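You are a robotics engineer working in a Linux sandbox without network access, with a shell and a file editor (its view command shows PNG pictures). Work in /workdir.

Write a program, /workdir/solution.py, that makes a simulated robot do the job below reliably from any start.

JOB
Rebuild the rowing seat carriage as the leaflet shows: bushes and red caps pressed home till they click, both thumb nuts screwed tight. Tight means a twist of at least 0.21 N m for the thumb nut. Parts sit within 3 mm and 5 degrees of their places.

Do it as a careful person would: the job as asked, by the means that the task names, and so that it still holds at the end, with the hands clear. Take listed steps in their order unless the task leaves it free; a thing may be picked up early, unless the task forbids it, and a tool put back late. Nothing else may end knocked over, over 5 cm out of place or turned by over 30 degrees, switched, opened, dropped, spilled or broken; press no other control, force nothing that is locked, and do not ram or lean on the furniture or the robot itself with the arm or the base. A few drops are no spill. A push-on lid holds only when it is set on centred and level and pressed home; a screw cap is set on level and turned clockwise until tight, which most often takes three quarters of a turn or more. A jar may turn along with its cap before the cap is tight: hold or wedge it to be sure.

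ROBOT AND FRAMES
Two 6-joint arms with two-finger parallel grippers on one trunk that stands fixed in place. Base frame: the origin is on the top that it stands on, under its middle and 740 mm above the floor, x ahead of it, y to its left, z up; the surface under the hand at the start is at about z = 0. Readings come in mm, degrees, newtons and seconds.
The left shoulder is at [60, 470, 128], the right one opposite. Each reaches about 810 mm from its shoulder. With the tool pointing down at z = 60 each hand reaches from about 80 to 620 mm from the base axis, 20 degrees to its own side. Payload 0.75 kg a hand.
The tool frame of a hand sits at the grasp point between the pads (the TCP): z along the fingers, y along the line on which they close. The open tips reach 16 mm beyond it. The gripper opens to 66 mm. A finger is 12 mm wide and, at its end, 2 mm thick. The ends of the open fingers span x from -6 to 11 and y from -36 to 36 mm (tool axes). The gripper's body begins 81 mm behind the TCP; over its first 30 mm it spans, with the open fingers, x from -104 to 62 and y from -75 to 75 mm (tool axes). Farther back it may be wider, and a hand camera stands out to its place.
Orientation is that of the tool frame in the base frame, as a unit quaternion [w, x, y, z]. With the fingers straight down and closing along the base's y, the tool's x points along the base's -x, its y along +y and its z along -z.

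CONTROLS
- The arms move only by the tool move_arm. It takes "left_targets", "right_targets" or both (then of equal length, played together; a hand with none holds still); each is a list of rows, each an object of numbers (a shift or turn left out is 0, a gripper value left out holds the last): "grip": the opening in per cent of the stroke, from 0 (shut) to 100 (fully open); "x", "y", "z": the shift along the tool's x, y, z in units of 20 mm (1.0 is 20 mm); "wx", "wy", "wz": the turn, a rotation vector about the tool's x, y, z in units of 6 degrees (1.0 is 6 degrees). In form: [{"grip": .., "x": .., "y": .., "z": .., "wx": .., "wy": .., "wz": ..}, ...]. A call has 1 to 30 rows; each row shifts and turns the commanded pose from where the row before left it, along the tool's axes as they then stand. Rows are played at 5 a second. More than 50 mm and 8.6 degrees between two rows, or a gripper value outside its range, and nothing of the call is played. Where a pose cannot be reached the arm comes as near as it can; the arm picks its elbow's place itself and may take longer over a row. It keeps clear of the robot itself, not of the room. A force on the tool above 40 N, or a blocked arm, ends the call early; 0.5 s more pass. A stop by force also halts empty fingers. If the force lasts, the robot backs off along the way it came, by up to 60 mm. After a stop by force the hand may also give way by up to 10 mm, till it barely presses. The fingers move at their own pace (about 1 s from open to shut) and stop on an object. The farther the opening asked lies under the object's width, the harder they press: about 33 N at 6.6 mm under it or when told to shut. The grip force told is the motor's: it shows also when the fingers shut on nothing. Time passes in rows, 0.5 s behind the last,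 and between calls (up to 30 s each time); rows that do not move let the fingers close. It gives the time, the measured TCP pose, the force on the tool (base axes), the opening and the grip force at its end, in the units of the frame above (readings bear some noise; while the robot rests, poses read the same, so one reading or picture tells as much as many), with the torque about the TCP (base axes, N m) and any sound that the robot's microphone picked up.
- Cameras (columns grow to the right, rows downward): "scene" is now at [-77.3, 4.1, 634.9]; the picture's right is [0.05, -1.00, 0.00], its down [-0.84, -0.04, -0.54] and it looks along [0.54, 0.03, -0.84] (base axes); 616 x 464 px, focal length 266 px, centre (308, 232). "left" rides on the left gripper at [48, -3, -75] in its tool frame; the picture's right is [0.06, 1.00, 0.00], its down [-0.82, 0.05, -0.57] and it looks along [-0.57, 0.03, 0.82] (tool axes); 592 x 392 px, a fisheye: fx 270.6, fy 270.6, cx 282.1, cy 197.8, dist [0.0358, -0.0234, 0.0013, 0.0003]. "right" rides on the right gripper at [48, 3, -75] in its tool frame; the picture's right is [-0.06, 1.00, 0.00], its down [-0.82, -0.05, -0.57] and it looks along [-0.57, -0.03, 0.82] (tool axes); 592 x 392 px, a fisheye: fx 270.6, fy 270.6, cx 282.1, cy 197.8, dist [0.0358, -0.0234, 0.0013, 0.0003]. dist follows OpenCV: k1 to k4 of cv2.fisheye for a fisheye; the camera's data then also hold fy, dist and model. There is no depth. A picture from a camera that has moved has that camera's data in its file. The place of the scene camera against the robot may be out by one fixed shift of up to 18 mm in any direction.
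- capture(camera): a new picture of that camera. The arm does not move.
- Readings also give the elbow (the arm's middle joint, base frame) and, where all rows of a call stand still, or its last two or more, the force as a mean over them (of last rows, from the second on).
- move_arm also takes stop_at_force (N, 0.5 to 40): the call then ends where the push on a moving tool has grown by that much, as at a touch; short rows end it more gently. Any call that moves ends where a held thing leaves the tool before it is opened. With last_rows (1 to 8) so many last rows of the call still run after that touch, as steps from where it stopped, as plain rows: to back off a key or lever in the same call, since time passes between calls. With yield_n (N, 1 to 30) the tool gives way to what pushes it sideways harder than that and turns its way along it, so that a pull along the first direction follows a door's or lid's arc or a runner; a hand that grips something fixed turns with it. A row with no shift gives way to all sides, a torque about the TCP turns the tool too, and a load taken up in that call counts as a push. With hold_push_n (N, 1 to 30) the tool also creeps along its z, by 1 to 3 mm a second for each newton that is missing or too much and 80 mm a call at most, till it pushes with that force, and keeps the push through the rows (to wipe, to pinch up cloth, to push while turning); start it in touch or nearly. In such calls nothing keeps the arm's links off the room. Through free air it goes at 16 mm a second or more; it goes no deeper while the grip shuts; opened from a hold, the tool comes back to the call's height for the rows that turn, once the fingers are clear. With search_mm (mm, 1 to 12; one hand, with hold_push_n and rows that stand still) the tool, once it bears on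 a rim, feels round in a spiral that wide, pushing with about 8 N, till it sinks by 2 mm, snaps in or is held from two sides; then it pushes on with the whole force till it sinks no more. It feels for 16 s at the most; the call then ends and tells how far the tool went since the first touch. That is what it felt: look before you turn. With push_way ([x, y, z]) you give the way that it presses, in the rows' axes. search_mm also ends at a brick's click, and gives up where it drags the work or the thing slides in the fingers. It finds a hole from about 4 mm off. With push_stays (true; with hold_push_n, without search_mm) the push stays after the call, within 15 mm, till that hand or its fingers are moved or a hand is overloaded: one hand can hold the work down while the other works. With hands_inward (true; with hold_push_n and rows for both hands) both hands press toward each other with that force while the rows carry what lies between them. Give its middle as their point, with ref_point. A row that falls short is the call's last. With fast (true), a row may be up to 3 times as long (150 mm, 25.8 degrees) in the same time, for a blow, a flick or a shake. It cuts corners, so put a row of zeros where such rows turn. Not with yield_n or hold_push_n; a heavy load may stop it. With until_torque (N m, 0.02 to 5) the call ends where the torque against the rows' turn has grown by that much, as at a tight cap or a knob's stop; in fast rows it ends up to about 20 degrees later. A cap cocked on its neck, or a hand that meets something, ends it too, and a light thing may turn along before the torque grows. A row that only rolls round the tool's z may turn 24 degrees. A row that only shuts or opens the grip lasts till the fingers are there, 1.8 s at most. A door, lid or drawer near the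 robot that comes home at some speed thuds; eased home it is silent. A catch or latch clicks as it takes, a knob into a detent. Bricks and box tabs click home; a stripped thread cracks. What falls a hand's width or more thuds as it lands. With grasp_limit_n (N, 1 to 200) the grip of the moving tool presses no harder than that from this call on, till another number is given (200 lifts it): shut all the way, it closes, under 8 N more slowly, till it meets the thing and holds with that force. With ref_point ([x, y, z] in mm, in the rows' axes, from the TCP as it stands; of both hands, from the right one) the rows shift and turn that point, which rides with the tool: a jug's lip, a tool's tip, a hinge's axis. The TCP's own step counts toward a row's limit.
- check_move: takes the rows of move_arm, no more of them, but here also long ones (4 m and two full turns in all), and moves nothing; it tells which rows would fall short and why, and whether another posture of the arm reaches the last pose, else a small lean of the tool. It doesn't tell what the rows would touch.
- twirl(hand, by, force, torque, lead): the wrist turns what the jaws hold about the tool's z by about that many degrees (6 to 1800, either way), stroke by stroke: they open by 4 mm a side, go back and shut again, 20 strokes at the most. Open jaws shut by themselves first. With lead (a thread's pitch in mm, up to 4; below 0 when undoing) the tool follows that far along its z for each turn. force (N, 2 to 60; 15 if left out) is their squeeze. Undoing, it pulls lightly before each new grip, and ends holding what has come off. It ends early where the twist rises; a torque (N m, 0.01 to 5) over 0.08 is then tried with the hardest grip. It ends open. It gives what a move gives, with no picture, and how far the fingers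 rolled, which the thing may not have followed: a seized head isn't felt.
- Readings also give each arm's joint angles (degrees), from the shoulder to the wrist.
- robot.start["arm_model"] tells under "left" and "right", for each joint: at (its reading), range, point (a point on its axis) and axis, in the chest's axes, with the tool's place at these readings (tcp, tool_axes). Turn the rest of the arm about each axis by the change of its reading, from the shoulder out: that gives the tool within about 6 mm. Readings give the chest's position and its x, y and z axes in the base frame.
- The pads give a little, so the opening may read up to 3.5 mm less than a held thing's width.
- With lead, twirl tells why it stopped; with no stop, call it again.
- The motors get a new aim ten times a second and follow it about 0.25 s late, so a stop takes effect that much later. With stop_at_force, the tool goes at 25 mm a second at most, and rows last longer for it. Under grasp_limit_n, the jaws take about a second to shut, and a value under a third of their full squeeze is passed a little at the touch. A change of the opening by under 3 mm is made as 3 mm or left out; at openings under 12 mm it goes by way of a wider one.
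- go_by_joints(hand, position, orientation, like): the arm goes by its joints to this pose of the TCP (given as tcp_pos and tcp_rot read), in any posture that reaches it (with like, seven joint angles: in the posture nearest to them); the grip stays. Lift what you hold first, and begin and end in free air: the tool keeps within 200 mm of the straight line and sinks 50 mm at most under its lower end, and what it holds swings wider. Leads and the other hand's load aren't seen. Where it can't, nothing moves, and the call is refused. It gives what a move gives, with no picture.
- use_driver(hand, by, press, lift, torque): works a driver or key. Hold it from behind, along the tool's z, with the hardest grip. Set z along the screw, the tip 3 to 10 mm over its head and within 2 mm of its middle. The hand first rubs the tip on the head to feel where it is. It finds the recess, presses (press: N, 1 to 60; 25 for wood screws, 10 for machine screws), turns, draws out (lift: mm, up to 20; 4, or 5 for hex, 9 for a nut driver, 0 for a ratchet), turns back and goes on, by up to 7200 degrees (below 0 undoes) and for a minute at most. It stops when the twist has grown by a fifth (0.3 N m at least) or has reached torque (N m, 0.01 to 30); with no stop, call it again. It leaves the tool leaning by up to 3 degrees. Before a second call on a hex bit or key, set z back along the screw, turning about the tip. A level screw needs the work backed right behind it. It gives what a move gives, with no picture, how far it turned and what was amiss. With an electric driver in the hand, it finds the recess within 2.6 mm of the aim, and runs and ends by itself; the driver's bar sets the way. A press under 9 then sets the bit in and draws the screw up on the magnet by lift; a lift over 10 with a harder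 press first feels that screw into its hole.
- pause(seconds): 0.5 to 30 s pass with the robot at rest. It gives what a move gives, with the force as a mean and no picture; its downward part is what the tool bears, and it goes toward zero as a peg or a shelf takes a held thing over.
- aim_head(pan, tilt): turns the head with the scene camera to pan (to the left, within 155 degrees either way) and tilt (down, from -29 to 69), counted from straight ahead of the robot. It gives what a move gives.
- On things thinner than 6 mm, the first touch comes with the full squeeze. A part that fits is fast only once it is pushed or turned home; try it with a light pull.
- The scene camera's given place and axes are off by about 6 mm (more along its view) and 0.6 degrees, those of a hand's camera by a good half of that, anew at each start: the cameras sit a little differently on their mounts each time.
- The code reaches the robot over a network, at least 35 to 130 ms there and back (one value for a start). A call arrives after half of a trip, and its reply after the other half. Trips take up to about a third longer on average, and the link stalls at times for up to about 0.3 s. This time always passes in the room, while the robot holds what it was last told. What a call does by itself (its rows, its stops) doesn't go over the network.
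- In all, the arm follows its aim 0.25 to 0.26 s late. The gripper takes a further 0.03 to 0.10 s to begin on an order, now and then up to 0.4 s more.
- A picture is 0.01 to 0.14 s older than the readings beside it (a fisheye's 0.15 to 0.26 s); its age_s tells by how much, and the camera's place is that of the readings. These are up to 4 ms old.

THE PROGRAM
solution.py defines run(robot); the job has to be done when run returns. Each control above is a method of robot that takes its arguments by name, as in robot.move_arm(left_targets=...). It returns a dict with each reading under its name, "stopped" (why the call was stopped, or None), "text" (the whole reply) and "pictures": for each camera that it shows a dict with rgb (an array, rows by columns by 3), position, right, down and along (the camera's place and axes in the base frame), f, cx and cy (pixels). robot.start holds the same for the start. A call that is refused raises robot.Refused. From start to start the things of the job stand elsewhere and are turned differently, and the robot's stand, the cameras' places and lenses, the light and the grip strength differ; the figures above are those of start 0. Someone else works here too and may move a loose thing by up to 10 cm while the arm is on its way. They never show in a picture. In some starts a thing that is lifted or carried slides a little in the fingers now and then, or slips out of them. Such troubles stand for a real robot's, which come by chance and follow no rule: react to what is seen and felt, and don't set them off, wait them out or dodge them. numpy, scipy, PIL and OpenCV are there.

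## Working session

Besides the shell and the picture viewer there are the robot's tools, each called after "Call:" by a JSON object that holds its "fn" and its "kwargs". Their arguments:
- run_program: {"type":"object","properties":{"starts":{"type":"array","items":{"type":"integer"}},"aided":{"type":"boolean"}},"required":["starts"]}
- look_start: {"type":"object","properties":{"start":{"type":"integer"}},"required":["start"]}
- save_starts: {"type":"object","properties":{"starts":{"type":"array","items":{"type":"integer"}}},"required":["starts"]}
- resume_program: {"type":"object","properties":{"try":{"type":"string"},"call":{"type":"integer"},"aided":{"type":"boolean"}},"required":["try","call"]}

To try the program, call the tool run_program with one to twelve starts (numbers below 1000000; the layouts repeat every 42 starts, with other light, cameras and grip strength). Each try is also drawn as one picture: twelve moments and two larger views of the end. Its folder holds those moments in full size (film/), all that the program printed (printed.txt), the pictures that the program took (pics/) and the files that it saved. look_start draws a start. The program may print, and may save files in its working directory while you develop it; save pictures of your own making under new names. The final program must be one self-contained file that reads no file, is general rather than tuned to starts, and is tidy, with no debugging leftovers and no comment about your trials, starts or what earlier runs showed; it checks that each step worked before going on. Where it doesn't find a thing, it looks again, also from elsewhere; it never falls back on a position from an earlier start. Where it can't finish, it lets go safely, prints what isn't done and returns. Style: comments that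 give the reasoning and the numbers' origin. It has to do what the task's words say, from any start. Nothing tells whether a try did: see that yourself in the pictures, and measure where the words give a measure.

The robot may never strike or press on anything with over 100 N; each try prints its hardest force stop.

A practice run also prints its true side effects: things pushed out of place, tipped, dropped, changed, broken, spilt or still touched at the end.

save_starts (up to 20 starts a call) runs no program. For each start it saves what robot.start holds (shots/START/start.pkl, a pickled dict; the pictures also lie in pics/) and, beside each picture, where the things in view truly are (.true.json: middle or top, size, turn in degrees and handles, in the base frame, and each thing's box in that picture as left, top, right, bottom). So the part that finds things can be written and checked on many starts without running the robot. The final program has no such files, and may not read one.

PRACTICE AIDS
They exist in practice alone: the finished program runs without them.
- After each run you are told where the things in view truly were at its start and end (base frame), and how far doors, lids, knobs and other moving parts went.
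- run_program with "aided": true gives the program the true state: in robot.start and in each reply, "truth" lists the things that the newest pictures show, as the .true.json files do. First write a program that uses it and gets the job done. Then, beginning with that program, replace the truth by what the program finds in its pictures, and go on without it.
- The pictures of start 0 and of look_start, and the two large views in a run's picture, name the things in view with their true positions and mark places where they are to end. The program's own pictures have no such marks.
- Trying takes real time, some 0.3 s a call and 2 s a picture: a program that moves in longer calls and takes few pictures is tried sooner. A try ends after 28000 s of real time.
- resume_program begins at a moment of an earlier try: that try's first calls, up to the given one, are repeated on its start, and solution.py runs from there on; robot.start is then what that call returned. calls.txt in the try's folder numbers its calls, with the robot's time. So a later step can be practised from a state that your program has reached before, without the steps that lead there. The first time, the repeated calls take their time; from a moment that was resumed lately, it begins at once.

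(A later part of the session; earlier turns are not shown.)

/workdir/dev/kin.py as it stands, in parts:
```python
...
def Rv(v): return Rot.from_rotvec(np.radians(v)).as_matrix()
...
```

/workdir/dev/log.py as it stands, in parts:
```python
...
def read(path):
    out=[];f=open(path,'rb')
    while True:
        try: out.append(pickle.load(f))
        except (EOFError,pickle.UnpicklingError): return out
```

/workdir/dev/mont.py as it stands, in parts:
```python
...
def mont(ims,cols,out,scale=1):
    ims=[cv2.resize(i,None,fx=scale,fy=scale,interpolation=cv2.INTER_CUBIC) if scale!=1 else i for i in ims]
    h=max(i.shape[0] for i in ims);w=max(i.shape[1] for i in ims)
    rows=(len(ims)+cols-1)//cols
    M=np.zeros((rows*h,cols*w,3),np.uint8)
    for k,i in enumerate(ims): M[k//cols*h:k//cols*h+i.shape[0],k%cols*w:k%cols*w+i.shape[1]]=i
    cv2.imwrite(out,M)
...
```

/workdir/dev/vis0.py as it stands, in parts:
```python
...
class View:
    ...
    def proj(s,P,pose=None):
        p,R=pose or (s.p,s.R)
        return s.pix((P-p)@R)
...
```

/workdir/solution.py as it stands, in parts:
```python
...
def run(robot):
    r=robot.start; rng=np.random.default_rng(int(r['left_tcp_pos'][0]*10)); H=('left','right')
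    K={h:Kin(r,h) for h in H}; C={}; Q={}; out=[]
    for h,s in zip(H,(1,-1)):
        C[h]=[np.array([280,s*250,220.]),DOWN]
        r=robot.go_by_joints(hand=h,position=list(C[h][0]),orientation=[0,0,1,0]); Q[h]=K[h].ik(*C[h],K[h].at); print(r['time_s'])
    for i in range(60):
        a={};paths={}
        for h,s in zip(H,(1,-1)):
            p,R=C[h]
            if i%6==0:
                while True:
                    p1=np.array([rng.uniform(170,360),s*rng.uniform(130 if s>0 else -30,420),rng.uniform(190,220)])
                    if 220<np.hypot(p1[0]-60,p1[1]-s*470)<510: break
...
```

View /workdir/tmp/a.png

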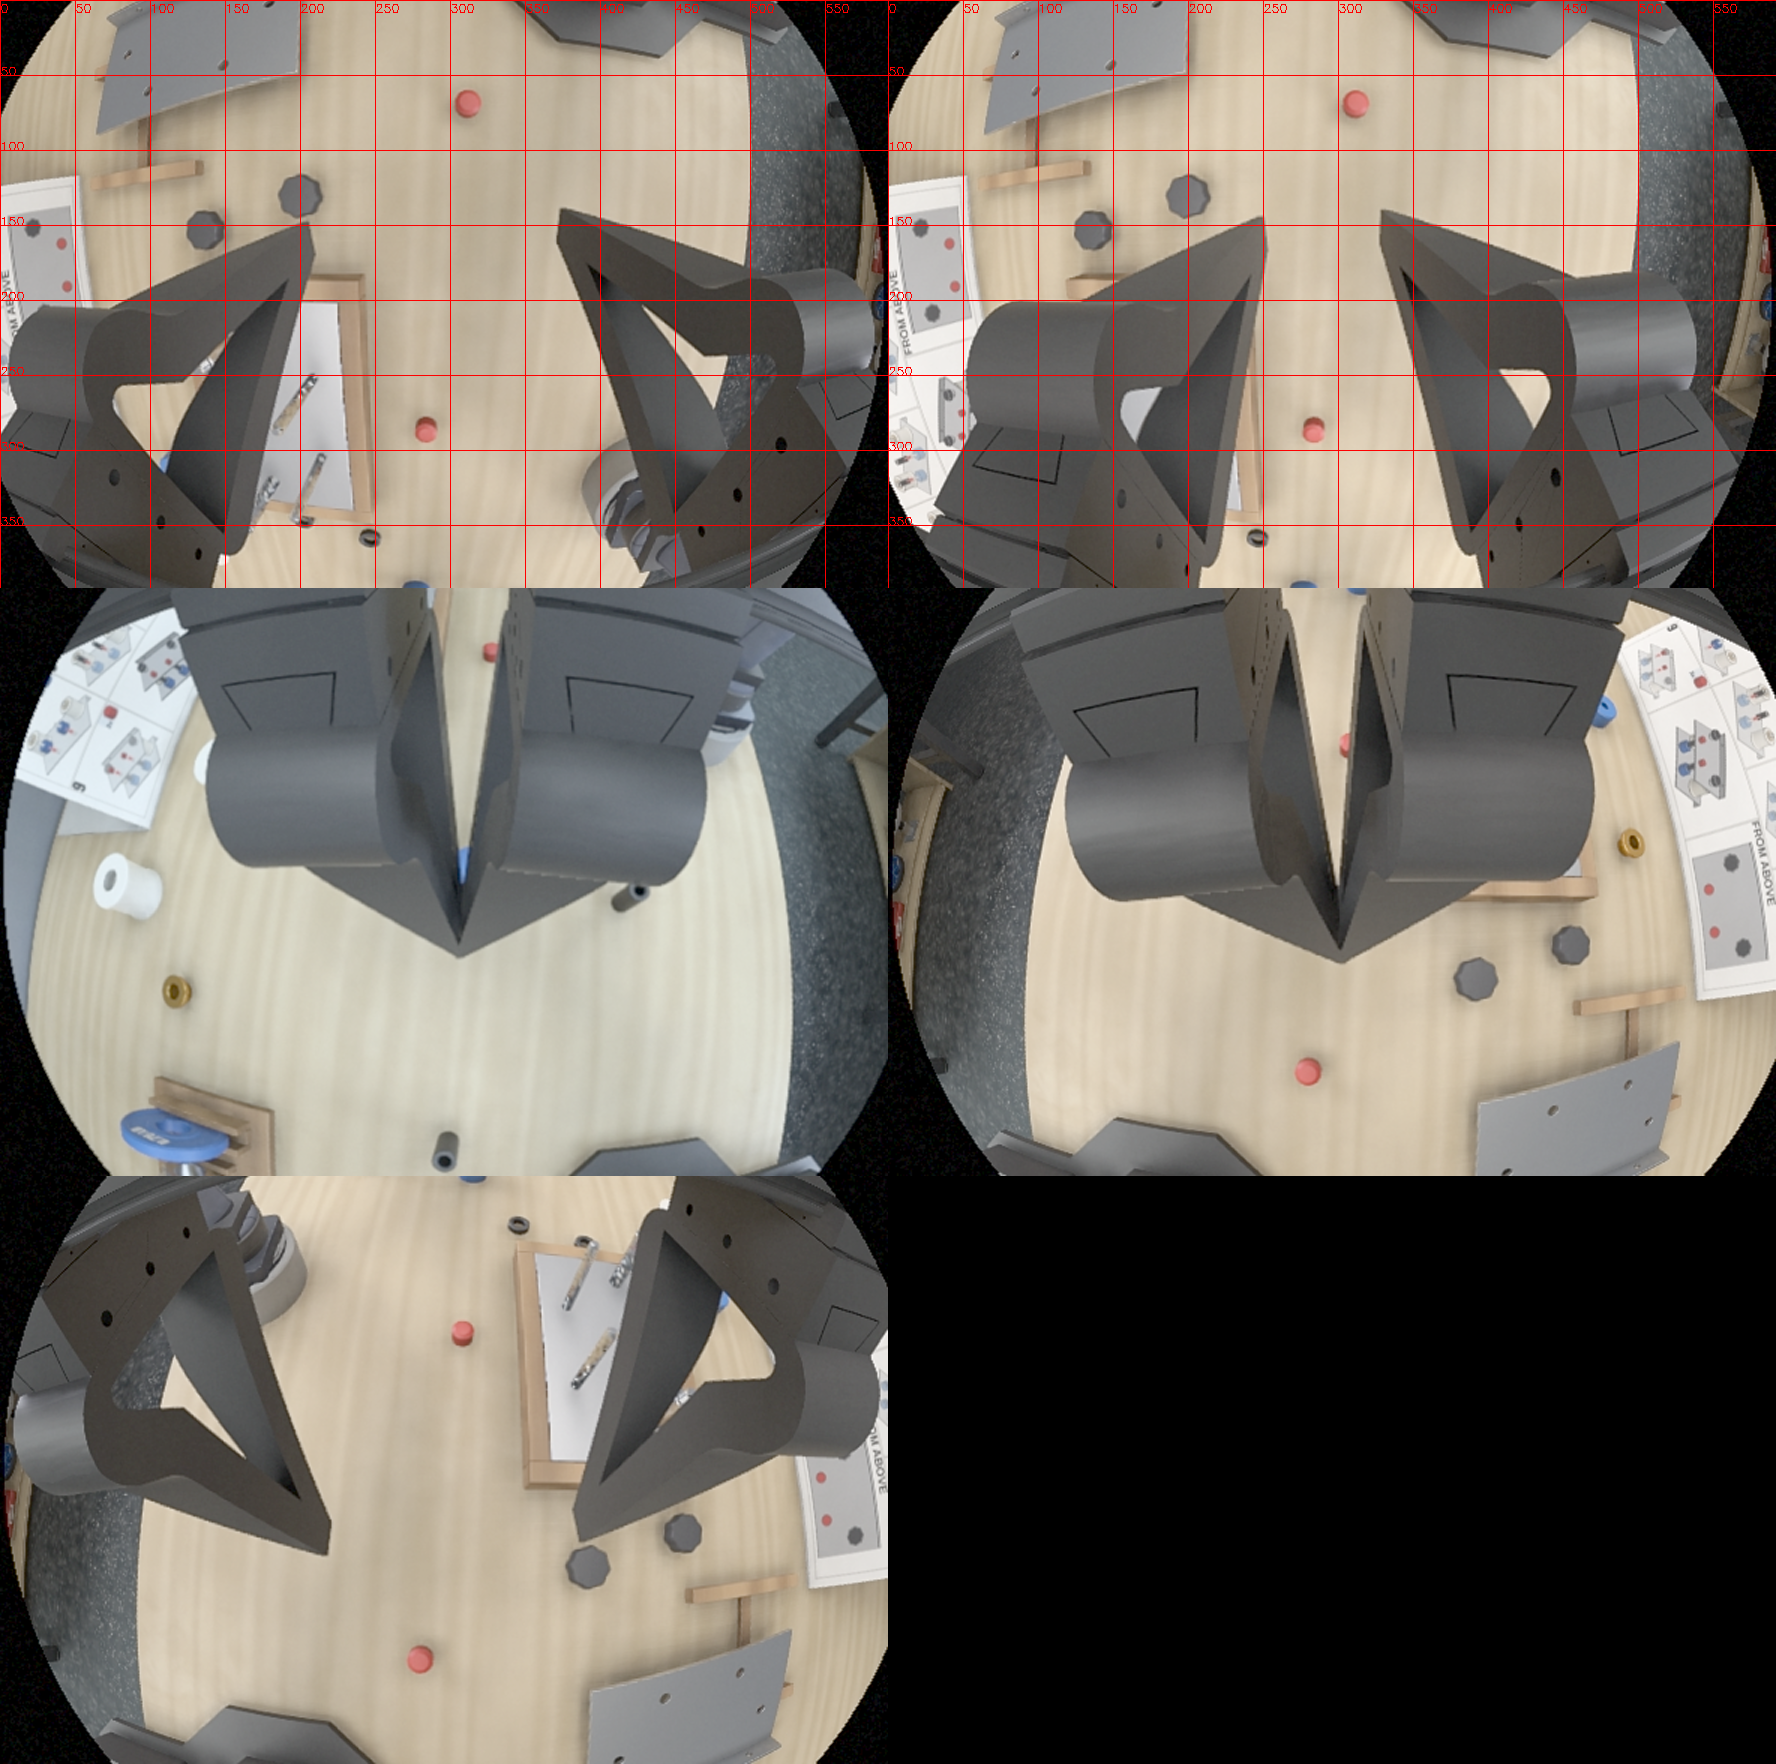

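```bash
cd /workdir; cat > dev/t11.py <<'E'
import sys,pickle; sys.path.insert(0,'dev')
from vis0 import *; from log import read; from mont import mont
from scipy.optimize import least_squares
np.set_printoptions(precision=1,suppress=True,linewidth=200)
D,nom=pickle.load(open('tmp/D.pkl','rb')); X=pickle.load(open('tmp/X.pkl','rb'))
x=X[0,'right']; ps=(np.array([48,2.9,-74.7])+x[:3],Rv(x[3:])@nom['right'][1])
v=D[-1][2]
obs={'outer-top':[(65.9,-1,30,205),(30.1,-1,80,202),(65.9,1,552,179),(30.1,1,505,181)],
'inner-near':[(65.9,-1,55,250),(30.1,-1,137,250),(65.9,1,536,232),(30.1,1,458,238)],
'outer-near':[(65.9,-1,7,245),(30.1,-1,52,247),(65.9,1,583,220),(30.1,1,539,226)],
'inner-top':[(65.9,-1,90,208),(30.1,-1,166,203),(65.9,1,503,187),(30.1,1,432,189)],
'inner-root':[(65.9,-1,62,283),(30.1,-1,143,285),(65.9,1,530,258),(30.1,1,456,271)],
'outer-root':[(30.1,-1,58,284),(30.1,1,532,256),(65.9,1,577,240)],
'plate':[(30.1,-1,31,341),(30.1,1,566,310)]}
for k,o in obs.items():
    f=lambda p:np.concatenate([v.proj(np.array([p[0],s*(w/2+p[1]),p[2]]),ps)-[a,b] for w,s,a,b in o])
    r=least_squares(f,[20,10,-40]); print(k,r.x,np.std(r.fun).round(1))
L=read('runs/009_start0/log.pkl')
mont([(255*(L[i][2]['pictures']['left']['rgb'][::-1,::-1,::-1]/255.)**.6).astype(np.uint8) for i in(21,23,25)],3,'tmp/a.png',1.1)
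E
python3 dev/t11.py
```

```text
outer-top [ 25.2  26.4 -44. ] 0.4
inner-near [ 23.7   7.4 -55.9] 2.7
outer-near [ 22.9  27.8 -55.1] 1.7
inner-top [ 23.5   8.1 -43.4] 2.9
inner-root [ 18.2   8.4 -57.7] 2.3
outer-root [ 18.9  26.  -58.6] 2.1
plate [ 38.8  -1.9 -76.6] 1.5
```

View /workdir/tmp/a.png

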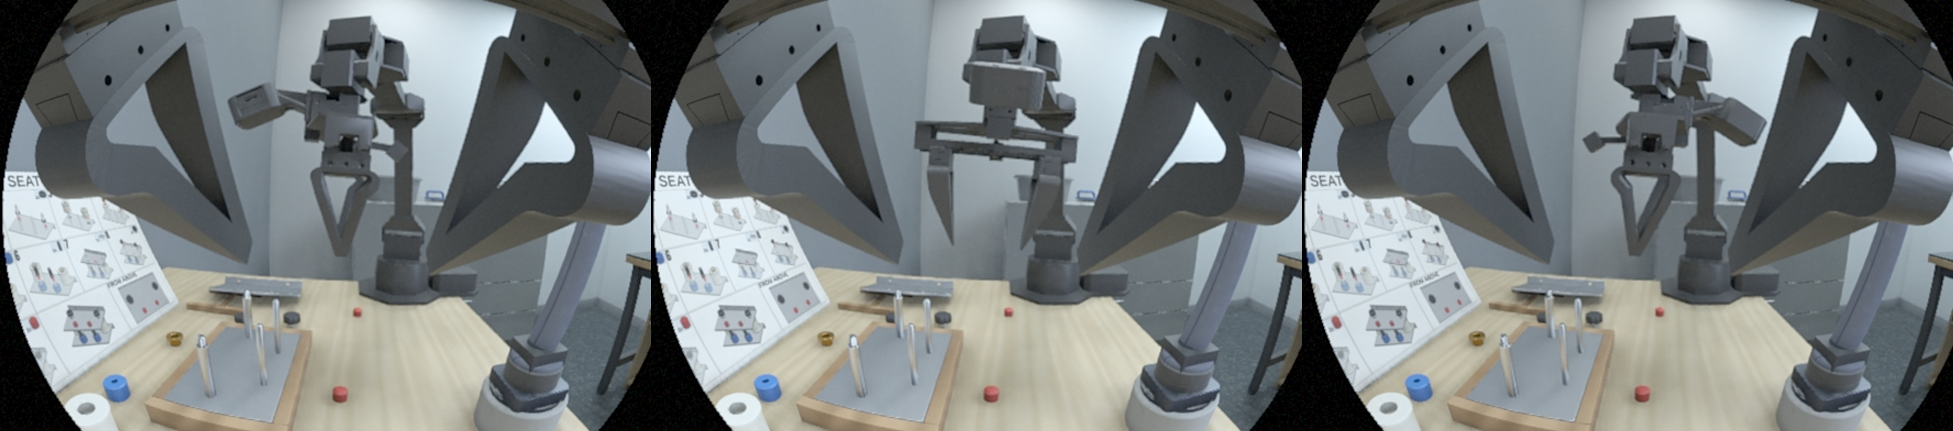

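```bash
mkdir -p /workdir/src; cd /workdir; cat > src/10_base.py <<'E'
"""Rebuild the rowing seat carriage as its leaflet shows."""
from collections import namedtuple
from functools import cached_property

import cv2
import numpy as np
from scipy.spatial.transform import Rotation

X, Y, Z = np.eye(3)


# ------------------------------------------------------------------ geometry
# Lengths are in mm and angles in degrees. A pose is a 4 x 4 matrix; a step is
# six numbers, a shift and a rotation vector, both in the parent's axes.

def turn(vector):
    return cv2.Rodrigues(np.radians(vector, dtype=float))[0]


def turn_of(axes):
    return np.degrees(cv2.Rodrigues(np.ascontiguousarray(axes))[0].ravel())


def pose(position=(0, 0, 0), axes=np.eye(3)):
    result = np.eye(4)
    result[:3, :3], result[:3, 3] = axes, position
    return result


def invert(place):
    return pose(-place[:3, 3] @ place[:3, :3], place[:3, :3].T)


def carry(place, points):
    return np.asarray(points, float) @ place[:3, :3].T + place[:3, 3]


def nudge(place, step):
    return pose(place[:3, 3] + step[:3], turn(step[3:]) @ place[:3, :3])


def shifted(place, shift):
    return pose(place[:3, 3] + shift, place[:3, :3])


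def step_to(goal, place):
    return np.r_[goal[:3, 3] - place[:3, 3], turn_of(goal[:3, :3] @ place[:3, :3].T)]


def length(vector):
    return np.linalg.norm(vector, axis=-1)


def unit(vector):
    return vector / (length(vector)[..., None] + 1e-12)


def heading(vector):
    return np.degrees(np.arctan2(vector[1], vector[0]))


def wrap(angle):
    return (angle + 180) % 360 - 180


def ramp(value, zero, one):
    return np.clip((value - zero) / (one - zero), 0, 1)


def spokes(count):
    """Level unit vectors, evenly spread round the circle."""
    angle = np.arange(count) * 2 * np.pi / count
    return np.c_[np.cos(angle), np.sin(angle), 0 * angle]


def slopes(place_of, state):
    """How the pose place_of(state) changes with each entry of the state."""
    here = place_of(state)
    return np.array([step_to(place_of(state + d), here) for d in 0.05 * np.eye(len(state))]).T / 0.05


class Trouble(Exception):
    """A step cannot be done as things stand."""
E
cat > src/20_view.py <<'E'


# ------------------------------------------------------------------ pictures

class View:
    """A picture, its lens, and the best known pose of the camera that took it."""

    def __init__(self, picture):
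        self.rgb = picture["rgb"].astype(np.float32)
        axes = np.array([picture["right"], picture["down"], picture["along"]]).T
        self.pose = pose(picture["position"], Rotation.from_matrix(axes).as_matrix())
        self.focal = np.array([picture["f"], picture.get("fy", picture["f"])])
        self.centre = np.array([picture["cx"], picture["cy"]]) - 0.5
        self.dist = picture.get("dist")
        # Where the room is seen. A fisheye's picture ends 305 px from its middle.
        height, width = self.rgb.shape[:2]
        self.usable = np.ones((height, width), np.float32)
        if self.dist is not None:
            rows, columns = np.mgrid[:height, :width]
            self.usable[np.hypot(columns - self.centre[0], rows - self.centre[1]) > 290] = 0

    def pixels(self, points):
        """Project points that are given in the camera's axes."""
        if self.dist is None:
            return points[..., :2] / np.maximum(points[..., 2:], 1) * self.focal + self.centre
        radius = length(points[..., :2]) + 1e-9
        angle = np.minimum(np.arctan2(radius, points[..., 2]), 1.6)
        return points[..., :2] * (angle * self._bend(angle) / radius)[..., None] * self.focal + self.centre

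    def _bend(self, angle):
        square, (k1, k2, k3, k4) = angle * angle, self.dist
        return 1 + square * (k1 + square * (k2 + square * (k3 + square * k4)))

    def project(self, points):
        return self.pixels(carry(invert(self.pose), points))

    def rays(self, pixels):
        flat = (np.asarray(pixels, float) - self.centre) / self.focal
        radius = length(flat)[..., None] + 1e-9
        angle = np.arctan(radius) if self.dist is None else radius
        for _ in range(0 if self.dist is None else 6):
            angle = radius / self._bend(angle)
        return np.concatenate([flat * np.sin(angle) / radius, np.cos(angle)], -1) @ self.pose[:3, :3].T

    def on_level(self, pixels, height):
        """Where the pixels' rays meet a level plane; far away if they never do."""
        rays, eye = self.rays(pixels), self.pose[:3, 3]
        return eye + rays * (max(eye[2] - height, 1) / np.maximum(-rays[..., 2:], 0.02))

    def cover(self, pixels, margin=3):
        """Mark the convex hull of these pixels as hidden."""
        hull = cv2.convexHull(np.clip(pixels, -3000, 3000).round().astype(np.int32))
        cv2.fillConvexPoly(self.usable, hull, 0)
        cv2.polylines(self.usable, [hull], True, 0, 2 * margin)

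    @cached_property
    def tones(self):
        """Redness, yellowness and lightness, as log ratios to the table nearby.

        The table is the light wood that fills most of each picture. Measuring
        against it takes out the camera's colour cast and the patches of sun.
        """
        red, green, blue = cv2.split(np.log(cv2.GaussianBlur(self.rgb, (0, 0), 0.6) + 8))
        tones = np.dstack([red - green, green - blue, (red + green + blue) / 3])
        wood = (abs(tones[..., 0] - 0.12) < 0.17) & (abs(tones[..., 1] - 0.28) < 0.18) & (tones[..., 2] > 4.2)
        wood &= self.usable > 0
        usual = np.median(tones[wood], axis=0) if wood.sum() > 500 else np.array([0.12, 0.25, 5.0])
        table = (abs(tones - usual) < [0.07, 0.11, 0.7]).all(-1) & (self.usable > 0)
        small = cv2.resize(np.dstack([(tones - usual) * table[..., None], table]).astype(np.float32),
                           None, fx=0.25, fy=0.25, interpolation=cv2.INTER_AREA)
        small = cv2.GaussianBlur(small, (0, 0), 2.5) + 0.05 * cv2.GaussianBlur(small, (0, 0), 10)
        local = cv2.resize(small[..., :3] / (small[..., 3:] + 0.002), tones.shape[1::-1])
        return (tones - usual - local).astype(np.float32)


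def sample(image, pixels):
    """Bilinear samples of an image; zero outside it."""
    flat = pixels.reshape(-1, 2).astype(np.float32)
    block = np.resize(flat, (len(flat) // 512 + 1, 512, 2))
    values = cv2.remap(image, block, None, cv2.INTER_LINEAR)
    return values.reshape((-1,) + image.shape[2:])[:len(flat)].reshape(pixels.shape[:-1] + image.shape[2:])


# ------------------------------------------------------------------ fitting edges

Edges = namedtuple("Edges", "points along outward")
Fit = namedtuple("Fit", "state cov share count")


def straight(start, end, outward, spacing=4.0, trim=2.0):
    """Points on a straight edge, short of its corners."""
    start, end = np.array(start, float), np.array(end, float)
    span, along = length(end - start), unit(end - start)
    points = start + np.linspace(trim, span - trim, max(int(span / spacing), 3))[:, None] * along
    return Edges(points, np.tile(along, (len(points), 1)), np.tile(outward, (len(points), 1)).astype(float))


def joined(edges):
    return Edges(*map(np.concatenate, zip(*edges)))


def outline(view, place, edges):
    """Pixels and outward normals of edges whose owner has this pose in the camera."""
    pixels, ahead, outside = (view.pixels(carry(place, edges.points + 0.2 * way))
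                              for way in (0, edges.along, edges.outward))
    normals = unit((ahead - pixels)[:, ::-1] * [1, -1])
    return pixels, normals * np.where(((outside - pixels) * normals).sum(1) < 0, -1, 1)[:, None]


def any_change(colours):
    """Strength of a colour step of either sign, along profiles sampled every half pixel."""
    return length(colours[:, 3:] - colours[:, :-3]) / np.sqrt(3)


def to_lighter(colours):
    light = colours.mean(-1)
    return light[:, 3:] - light[:, :-3]


def to_wood(colours):
    """A step from grey metal to wood: red less blue, scaled so that the metal reads zero."""
    inside = colours[:, :3].mean(1) + 1
    warmth = colours[..., 0] - colours[..., 2] * np.median(inside[:, 0] / inside[:, 2])
    return warmth[:, 3:] - warmth[:, :-3]


def find_edges(view, pixels, normals, span, strength_of):
    """Offset of the clearest step within span pixels along each normal, if seen, and if clear."""
    offsets = np.arange(-span - 1.25, span + 1.3, 0.5)
    probes = pixels[:, None] + offsets[:, None] * normals[:, None]
    seen = sample(view.usable, probes).min(1) > 0.9
    if not seen.any():
        return np.zeros(len(pixels)), seen, seen
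    strength = np.zeros((len(pixels), len(offsets) - 3))
    strength[seen] = strength_of(sample(view.rgb, probes[seen]))
    middles = offsets[3:] - 0.75
    before, here, after = strength[:, :-2], strength[:, 1:-1], strength[:, 2:]
    peaks = np.where((here >= before) & (here >= after), here, 0)
    best = np.arange(len(pixels)), (peaks * np.exp(-0.5 * (middles[1:-1] / span) ** 2)).argmax(1)
    bend = np.minimum(before[best] - 2 * here[best] + after[best], -1e-6)
    # The grain of the pictures makes steps of up to about 5 grey levels.
    return (middles[best[1] + 1] + 0.25 * np.clip((before[best] - after[best]) / bend, -1, 1),
            seen, peaks[best] > 6)


def fit_edges(view, edges_of, place_of, mean, cov, spans, strength_of=any_change, state=None):
    """Kalman update of a state from the edges of a thing whose pose in the camera is place_of(state).

    The edges are sought within ever smaller spans. share is the part of the
    count of points in view that end up within 0.8 px of a clear edge.
    """
    state = mean if state is None else state
    for span in spans:
        place = place_of(state)
        edges = edges_of(place)
        pixels, normals = outline(view, place, edges)
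        offsets, seen, clear = find_edges(view, pixels, normals, span, strength_of)
        if clear.sum() < 6:
            return Fit(mean, cov, 0.0, int(seen.sum()))
        moves = np.array([((view.pixels(carry(nudge(place, d), edges.points)) - pixels) * normals).sum(1)
                          for d in 0.05 * np.eye(6)]).T / 0.05
        chain = slopes(place_of, state)
        spread, back = chain @ cov @ chain.T, chain @ (mean - state)
        misses = offsets
        for _ in range(5):
            # Neighbouring points err alike, so all together count as 16 readings good to 0.25 px.
            weights = clear / (1 + (misses / (0.3 * span)) ** 2) ** 2 * min(16 / clear.sum(), 0.3) / 0.25 ** 2
            information = moves.T @ (moves * weights[:, None])
            blend = np.linalg.inv(np.eye(6) + information @ spread)
            pull = blend @ moves.T @ (weights * (offsets - moves @ back))
            misses = offsets - moves @ (back + spread @ pull)
        gain = cov @ chain.T
        state = mean + gain @ pull
    cov = cov - gain @ blend @ information @ gain.T
    return Fit(state, (cov + cov.T) / 2, (clear & (abs(misses) < 0.8)).sum() / seen.sum(), int(seen.sum()))


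def search_edges(view, edges, place_of, mean, cov, inside, reaches=(7, 5, 3, 2)):
    """A start for fit_edges: the likely state in which the image 'inside' falls most across the edges."""
    random = np.random.default_rng(0)
    place, chain = place_of(mean), slopes(place_of, mean)
    spread = chain @ cov @ chain.T + 1e-6 * np.eye(6)
    edges = Edges(*(part[::max(len(part) // 60, 1)] for part in edges))
    best, scatter = np.zeros(6), 1.5 * spread
    for reach in reaches:
        normals = outline(view, nudge(place, best), edges)[1]
        steps = np.vstack([best, random.multivariate_normal(best, scatter, 2500)])
        axes = Rotation.from_rotvec(steps[:, 3:], degrees=True).as_matrix() @ place[:3, :3]
        pixels = view.pixels(edges.points @ axes.transpose(0, 2, 1) + place[:3, 3] + steps[:, None, :3])
        soft = cv2.GaussianBlur(inside, (0, 0), 0.35 * reach)
        inner, outer = pixels - reach * normals, pixels + reach * normals
        score = ((sample(soft, inner) - sample(soft, outer))
                 * sample(view.usable, inner) * sample(view.usable, outer)).mean(1)
        good = steps[np.argsort(-score)[:15]]
        best, scatter = good[0], (good - good[0]).T @ (good - good[0]) / len(good) + 0.002 * spread
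    return mean + cov @ chain.T @ np.linalg.solve(spread, best)
E
cat > src/30_arm.py <<'E'


# ------------------------------------------------------------------ the gripper

STROKE = 66.0
TIP = 16.4      # the fingertips' reach beyond the TCP
PAD_X = 2.5     # the middle of a fingertip's width, along the tool's x

# Sections through a finger, measured in the hand cameras' pictures: z, the span in x,
# and how far its inner and outer face lie outside half the opening.
FINGER = np.array([[TIP, -2, 8, 0, 2.5], [-25, -17, 18, 4, 20], [-44, -25, 26, 6, 27],
                   [-58, -27, 25, 7, 28], [-81, -22, 22, 7, 28]])


def finger_corners(width, side):
    return np.array([[x, side * (width / 2 + y), z]
                     for z, *spans in FINGER for x in spans[:2] for y in spans[2:]])


def finger_edges(width):
    """The sharp edges of both fingers that stand out against the table in the hand's camera."""
    edges = []
    for side in (-1, 1):
        near, far, root, back, knuckle = (
            [x, side * (width / 2 + y), z] for x, y, z in
            [(7.69, -0.1, 16.44), (-1.94, -0.14, 16.44), (-24.95, 6.27, -46.7),
             (7.69, 2.32, 16.44), (14.81, 17.33, -18.8)])
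        edges += [straight(near, far, -side * Y, 1.8), straight(far, root, -side * Y),
                  straight(back, knuckle, X + side * Y, 2.8)]
    return joined(edges)


def nominal_mount(hand):
    """Pose of a hand's camera in the tool frame: the stated one, with its usual decimals."""
    side = 1 if hand == "right" else -1
    axes = np.array([[-0.0597 * side, 0.9982, -0.0002 * side], [-0.8168, -0.0489 * side, -0.5748],
                     [-0.5738, -0.0342 * side, 0.8183]]).T
    return pose([48, 2.9 * side, -74.7], Rotation.from_matrix(axes).as_matrix())


# ------------------------------------------------------------------ the arms

def read_pose(reading, hand):
    w, x, y, z = reading[hand + "_tcp_rot"]
    return pose(reading[hand + "_tcp_pos"], Rotation.from_quat([x, y, z, w]).as_matrix())


class Chain:
    """Kinematics of one arm, elbow up.

    Its angles: azimuth, the upper arm's lean from the vertical, elbow, forearm
    roll, wrist pitch, tool roll.
    """

    def __init__(self, start, hand):
        model = {key: np.array(value, float) for key, value in start["arm_model"][hand].items()}
        real = model["range"][:, 1] > model["range"][:, 0]
        points, axes = model["point"][real] + start["chest position"], model["axis"][real]
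        tcp = model["tcp"] + start["chest position"]
        self.shoulder = points[1]
        self.upper, self.fore, self.hand = length(np.diff([*points[[1, 2, 4]], tcp], axis=0))
        angles = self.angles(pose(tcp, model["tool_axes"].T))
        across = turn(Z * angles[0]) @ Y
        own_axes = [Z, across, across, points[4] - points[2], across, tcp - points[4]]
        signs = np.sign((axes * own_axes).sum(1))
        ends = angles[:, None] + signs[:, None] * (model["range"][real] - model["at"][real, None])
        self.low, self.high = ends.min(1), ends.max(1)
        # Stay clear of the stretched elbow and the straight wrist, where small moves need large turns.
        self.low[2], self.low[4] = 24, 15

    def links(self, angles):
        """The elbow's and the wrist's place, and the tool's axes."""
        forearm = turn(Z * angles[0]) @ turn(Y * (angles[1] + angles[2]))
        elbow = self.shoulder + self.upper * (forearm @ turn(-Y * angles[2]))[:, 2]
        return (elbow, elbow + self.fore * forearm[:, 2],
                forearm @ turn(Z * angles[3]) @ turn(Y * angles[4]) @ turn(Z * angles[5]))

    def pose(self, angles):
        _, wrist, axes = self.links(angles)
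        return pose(wrist + self.hand * axes[:, 2], axes)

    def angles(self, tool):
        """The angles for a pose; out of reach, the arm is stretched toward it."""
        wrist = tool[:3, 3] - self.hand * tool[:3, 2] - self.shoulder
        cosine = (wrist @ wrist - self.upper ** 2 - self.fore ** 2) / (2 * self.upper * self.fore)
        elbow = np.arccos(np.clip(cosine, -1, 1))
        lean = (np.arctan2(length(wrist[:2]), wrist[2])
                - np.arctan2(self.fore * np.sin(elbow), self.upper + self.fore * np.cos(elbow)))
        azimuth, lean, elbow = heading(wrist), np.degrees(lean), np.degrees(elbow)
        rest = (turn(Z * azimuth) @ turn(Y * (lean + elbow))).T @ tool[:3, :3]
        return np.array([azimuth, lean, elbow, heading(rest[:2, 2]), np.degrees(np.arccos(np.clip(rest[2, 2], -1, 1))),
                         heading([-rest[2, 0], rest[2, 1]])])

    def slack(self, angles):
        """The least distance of any joint from the end of its range."""
        return np.minimum(angles - self.low, self.high - angles).min()

    def levers(self, angles):
        """The tool's level distance from the shoulder and the elbow, in 500 and 300 mm."""
        upper, fore, hand = np.sin(np.radians(np.cumsum(angles[[1, 2, 4]]))) * [self.upper, self.fore, self.hand]
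        return np.array([(upper + fore + hand) / 500, (fore + hand) / 300])


class Belief:
    """One Gaussian belief about the frame's place and about the errors of arms and cameras."""

    # The spread of each quantity before anything is seen, from the robot's description.
    SHARED = {"frame": [30, 30, 8], "scene": [9, 9, 11, 0.6, 0.6, 0.6]}
    PER_ARM = {"joints": [1.5, 2, 2, 2.5, 2.5, 2.5], "base": [3, 3, 3, 0.2, 0.2, 0], "sag": [0.5, 0.5],
               "play": [0.1] * 6, "mount": [2.7, 2.1, 3.5, 0.3, 0.3, 0.3], "drift": [0.6] * 3 + [0.2] * 3}

    def __init__(self):
        spreads = dict(self.SHARED)
        spreads.update({(hand, name): spread for hand in ("left", "right") for name, spread in self.PER_ARM.items()})
        ends = np.cumsum([len(spread) for spread in spreads.values()])
        self.at = {key: slice(end - len(spread), end) for (key, spread), end in zip(spreads.items(), ends)}
        self.spread = np.concatenate(list(spreads.values())).astype(float)
        self.mean, self.cov = np.zeros(ends[-1]), np.diag(self.spread ** 2)

    def forget(self, key, kept):
        """Let a quantity fade back toward its prior."""
        at = self.at[key]
        self.mean[at] *= kept
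        self.cov[at] *= kept
        self.cov[:, at] *= kept
        self.cov[at, at] += np.diag((1 - kept ** 2) * self.spread[at] ** 2)

    def loosen(self, key, spread):
        self.cov[self.at[key], self.at[key]] += np.diag(np.square(spread))

    def frame(self, state=None):
        x, y, yaw = (self.mean if state is None else state)[self.at["frame"]]
        return pose([x, y, 0], turn(Z * yaw))


class Arm:
    """One arm: where its tool truly is, and how to bring it somewhere despite sag and friction."""

    # A joint comes to rest short of its command by about this much friction, and gravity
    # adds this much at the shoulder and the elbow for each unit of Chain.levers.
    FRICTION = np.array([0.28, 0.5, 0.47, 0.1, 0.1, 0.3])
    SAG = np.array([1.3, 0.6])

    def __init__(self, robot, hand, belief):
        self.robot, self.hand, self.belief = robot, hand, belief
        self.chain, self.mount0 = Chain(robot.start, hand), nominal_mount(hand)
        self.reading = robot.start
        self.angles = self.chain.angles(read_pose(robot.start, hand))
        self.command = None                     # the commanded pose; None after a call has changed it
        self.way = np.zeros(6)                  # the way in which each joint moved last
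        # Each joint's lag as (offset, friction), refined from where its moves end.
        self.lag = np.c_[np.zeros(6), self.FRICTION]
        self.lag_cov = np.array([np.diag([0.15 ** 2, (0.3 * band) ** 2]) for band in self.FRICTION])

    @property
    def width(self):
        return self.reading[self.hand + "_width"]

    def tool(self, angles=None, state=None):
        """The tool's true pose when the joints read these angles."""
        angles = self.angles if angles is None else angles
        state = self.belief.mean if state is None else state
        joints, base, sag, play, drift = (state[self.belief.at[self.hand, name]]
                                          for name in ("joints", "base", "sag", "play", "drift"))
        true = angles + joints + play * self.way
        true[1:3] += sag * self.chain.levers(angles)
        foot = pose(self.chain.shoulder)
        return nudge(nudge(foot, base) @ invert(foot) @ self.chain.pose(true), drift)

    def mount(self, state=None):
        return nudge(self.mount0, (self.belief.mean if state is None else state)[self.belief.at[self.hand, "mount"]])

    def camera(self, state=None):
        return self.tool(state=state) @ self.mount(state)

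    def solve(self, goal):
        """The joint readings at which the tool truly has this pose."""
        angles = self.chain.angles(goal)
        for _ in range(4):
            angles = self.chain.angles(goal @ invert(self.tool(angles)) @ self.chain.pose(angles))
        return angles

    def note(self, reading):
        angles = self.chain.angles(read_pose(reading, self.hand))
        change = angles - self.angles
        # What the model leaves unexplained changes over some 20 degrees of the large joints.
        self.belief.forget((self.hand, "drift"), 0.97 * np.exp(-length(change / [20, 20, 20, 40, 40, 90])))
        self.reading, self.angles = reading, angles
        return reading

    def trailing(self, angles):
        """How far the joints come to rest beyond their commands."""
        lag = self.lag[:, 0] - self.way * self.lag[:, 1]
        lag[1:3] += self.SAG * self.chain.levers(angles)
        return lag

    def jump(self, angles):
        """Go by the joints, which also makes the commanded pose known."""
        self.way = np.where(abs(angles - self.angles) > 0.7, np.sign(angles - self.angles), 0)
        goal = self.chain.pose(angles - self.trailing(angles))
        x, y, z, w = Rotation.from_matrix(goal[:3, :3]).as_quat()
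        self.note(self.robot.go_by_joints(hand=self.hand, position=goal[:3, 3].tolist(), orientation=[w, x, y, z]))
        self.command = None if self.reading["stopped"] else goal

    def rows_to(self, goal):
        """Rows that take the command to this pose; a row may hold 50 mm and 8.6 degrees."""
        step = step_to(goal, self.command)
        count = int(max(length(step[:3]) / 49, length(step[3:]) / 8.4)) + 1
        rows = []
        for _ in range(count):
            own = (step.reshape(2, 3) / count) @ self.command[:3, :3] / [[20], [6]]
            rows.append(dict(zip(("x", "y", "z", "wx", "wy", "wz"), own.ravel().tolist())))
            self.command = nudge(self.command, step / count)
        return rows

    def play(self, rows, **options):
        """Send rows, 30 at a time; True if all were played."""
        for first in range(0, len(rows), 30):
            self.note(self.robot.move_arm(**{self.hand + "_targets": rows[first:first + 30]}, **options))
            if self.reading["stopped"]:
                self.command = None
                return False
        return True

    def follow(self, path, opening=None, free=True, **options):
        """Move the joints through these readings, one a row, and let them settle."""
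        rows, at, run = [], self.angles, np.zeros(6)
        aim = self.chain.angles(self.command)
        for angles in path:
            moves = abs(angles - at) > 0.04
            way = np.where(moves, np.sign(angles - at), self.way)
            run = np.where(way == self.way, run, 0) + abs(angles - at) * moves
            self.way, at = way, np.where(moves, angles, at)
            aim = np.where(moves, at - self.trailing(at), aim)
            rows += self.rows_to(self.chain.pose(aim))
        rows.append({})
        if opening is not None:
            rows[0]["grip"] = float(np.clip(100 * opening / STROKE, 0, 100))
        played = self.play(rows, **options)
        if played and free:
            for joint in np.flatnonzero(run > 1):
                effect = np.array([1, -self.way[joint]])
                gain = self.lag_cov[joint] @ effect
                gain /= effect @ gain + (0.05 + 0.25 * self.FRICTION[joint]) ** 2
                self.lag[joint] += gain * np.clip(self.angles[joint] - at[joint], -0.5, 0.5)
                self.lag_cov[joint] += 0.02 ** 2 * np.diag([1, 0.2]) - np.outer(gain, effect @ self.lag_cov[joint])
        return played

    def swing(self, stations, **options):
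        """Move through joint readings, evenly in between, with a soft start and stop."""
        stations = np.array([self.angles, *stations])
        cost = [0.0]
        for a, b in zip(stations, stations[1:]):
            shift = length(np.diff([self.chain.pose(a + t * (b - a))[:3, 3] for t in (0, 0.5, 1)], axis=0)).sum()
            spin = length(step_to(self.chain.pose(b), self.chain.pose(a))[3:])
            cost.append(cost[-1] + max(shift / 40, spin / 7.5, abs(b - a).max() / 7.5, 1e-3))
        times = np.linspace(0, 1, int(cost[-1]) + 4)[1:]
        done = np.cumsum(np.minimum(np.minimum(np.arange(len(times)), np.arange(len(times))[::-1]) + 0.5, 2))
        path = np.array([np.interp(done / done[-1] * cost[-1], cost, joint) for joint in stations.T]).T
        return self.follow(path, **options)

    def slide(self, goal, pace=15.0, **options):
        """Move the tool straight to a true pose, at most pace mm a row."""
        here = self.tool()
        step = step_to(goal, here)
        count = int(max(length(step[:3]) / pace, length(step[3:]) / 5)) + 2
        done = np.cumsum(np.r_[np.ones(count - 1), 0.4])
        return self.follow([self.solve(nudge(here, step * t)) for t in done / done[-1]], **options)

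    def picture(self):
        """A view from this hand's camera, with the fingers marked as hiding the room."""
        view = View(self.robot.capture(camera=self.hand)["pictures"][self.hand])
        view.pose = self.camera()
        for side in (-1, 1):
            corners = finger_corners(self.width, side)[:-4]
            between = (corners[:, None] + corners[None]) / 2
            view.cover(view.pixels(carry(invert(self.mount()), between.reshape(-1, 3))))
        return view

    def find_fingers(self, picture):
        """Learn how the camera sits on the hand from the fingers in its picture."""
        view, edges, belief = View(picture), finger_edges(self.width), self.belief

        def place_of(state):
            return invert(self.mount(state))

        dark = -np.log(view.rgb.mean(-1) + 25)
        start = search_edges(view, edges, place_of, belief.mean, belief.cov, dark, (5, 4, 3, 2))
        fit = fit_edges(view, lambda _: edges, place_of, belief.mean, belief.cov, (4, 3, 2, 1.5), to_lighter, start)
        if fit.share > 0.6:
            belief.mean, belief.cov = fit.state, fit.cov
        return fit.share > 0.6
E
cat > build.py <<'E'
import glob,sys
body=''.join(open(f).read() for f in sorted(glob.glob('/workdir/src/*.py')))
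open('/workdir/dev/S.py','w').write(body)
if len(sys.argv)>1:
    extra='' if sys.argv[1]=='final' else '\n\n'+open(sys.argv[1]).read()
    open('/workdir/solution.py','w').write(body+extra)
E
python3 build.py; cat > dev/t12.py <<'E'
import sys,pickle,time; sys.path.insert(0,'dev')
from S import *; from truth import start
np.set_printoptions(precision=2,suppress=True,linewidth=200)
XX=pickle.load(open('tmp/X.pkl','rb'))
class R: pass
for s in range(0,44):
    r=R(); r.start=start(s); b=Belief(); o=[]
    for h in('left','right'):
        a=Arm(r,h,b); t=time.time(); ok=a.find_fingers(r.start['pictures'][h])
        if s==0: print(a.angles,a.chain.low,a.chain.high,a.chain.upper,a.chain.fore,a.chain.hand,step_to(a.tool(),read_pose(r.start,h)),time.time()-t,np.sqrt(np.diag(b.cov))[b.at[h,'mount']])
        o+=[ok,b.mean[b.at[h,'mount']]-XX[s,h]]
    if s<6 or not(o[0] and o[2]) or abs(np.r_[o[1],o[3]]).max()>.7: print(s,*o)
E
python3 dev/t12.py
```

```text
[-52.38  30.9   51.01  -0.    99.39 -52.04] [-175.01  -92.78   24.   -174.96   15.   -175.05] [174.99  81.22 166.79 175.04 125.96 174.95] 305.9465803044708 299.9672815491717 199.7502941174305 [-0.  0. -0.  0.  0.  0.] 0.1759204864501953 [0.17 0.26 0.22 0.11 0.14 0.1 ]
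[51.75 26.58 57.45  0.08 97.35 51.3 ] [-174.99  -92.79   24.   -175.04   15.   -174.96] [175.01  81.21 166.8  174.96 125.96 175.04] 305.9204144871669 300.0245656608805 199.75970564655927 [-0. -0.  0.  0.  0.  0.] 0.17287206649780273 [0.17 0.26 0.2  0.11 0.14 0.1 ]
0 True [-0.12 -0.16 -0.09 -0.04  0.06 -0.11] True [ 0.07  0.07  0.19  0.03 -0.13  0.02]
1 True [ 0.07  0.04 -0.04  0.04 -0.05 -0.04] True [ 0.   -0.07 -0.1  -0.04  0.02 -0.03]
2 True [ 0.06 -0.02  0.07 -0.01 -0.09 -0.04] True [-0.02 -0.05 -0.06 -0.03  0.01 -0.01]
3 True [-0.05  0.09 -0.06  0.03  0.03 -0.01] True [-0.02 -0.02  0.02 -0.02  0.01 -0.  ]
4 True [ 0.01  0.09 -0.05  0.04 -0.01  0.  ] True [-0.02 -0.13 -0.07 -0.07  0.01 -0.03]
5 True [-0.09  0.15 -0.09  0.06  0.08  0.01] True [ 0.02 -0.03  0.01  0.01 -0.03 -0.02]
```

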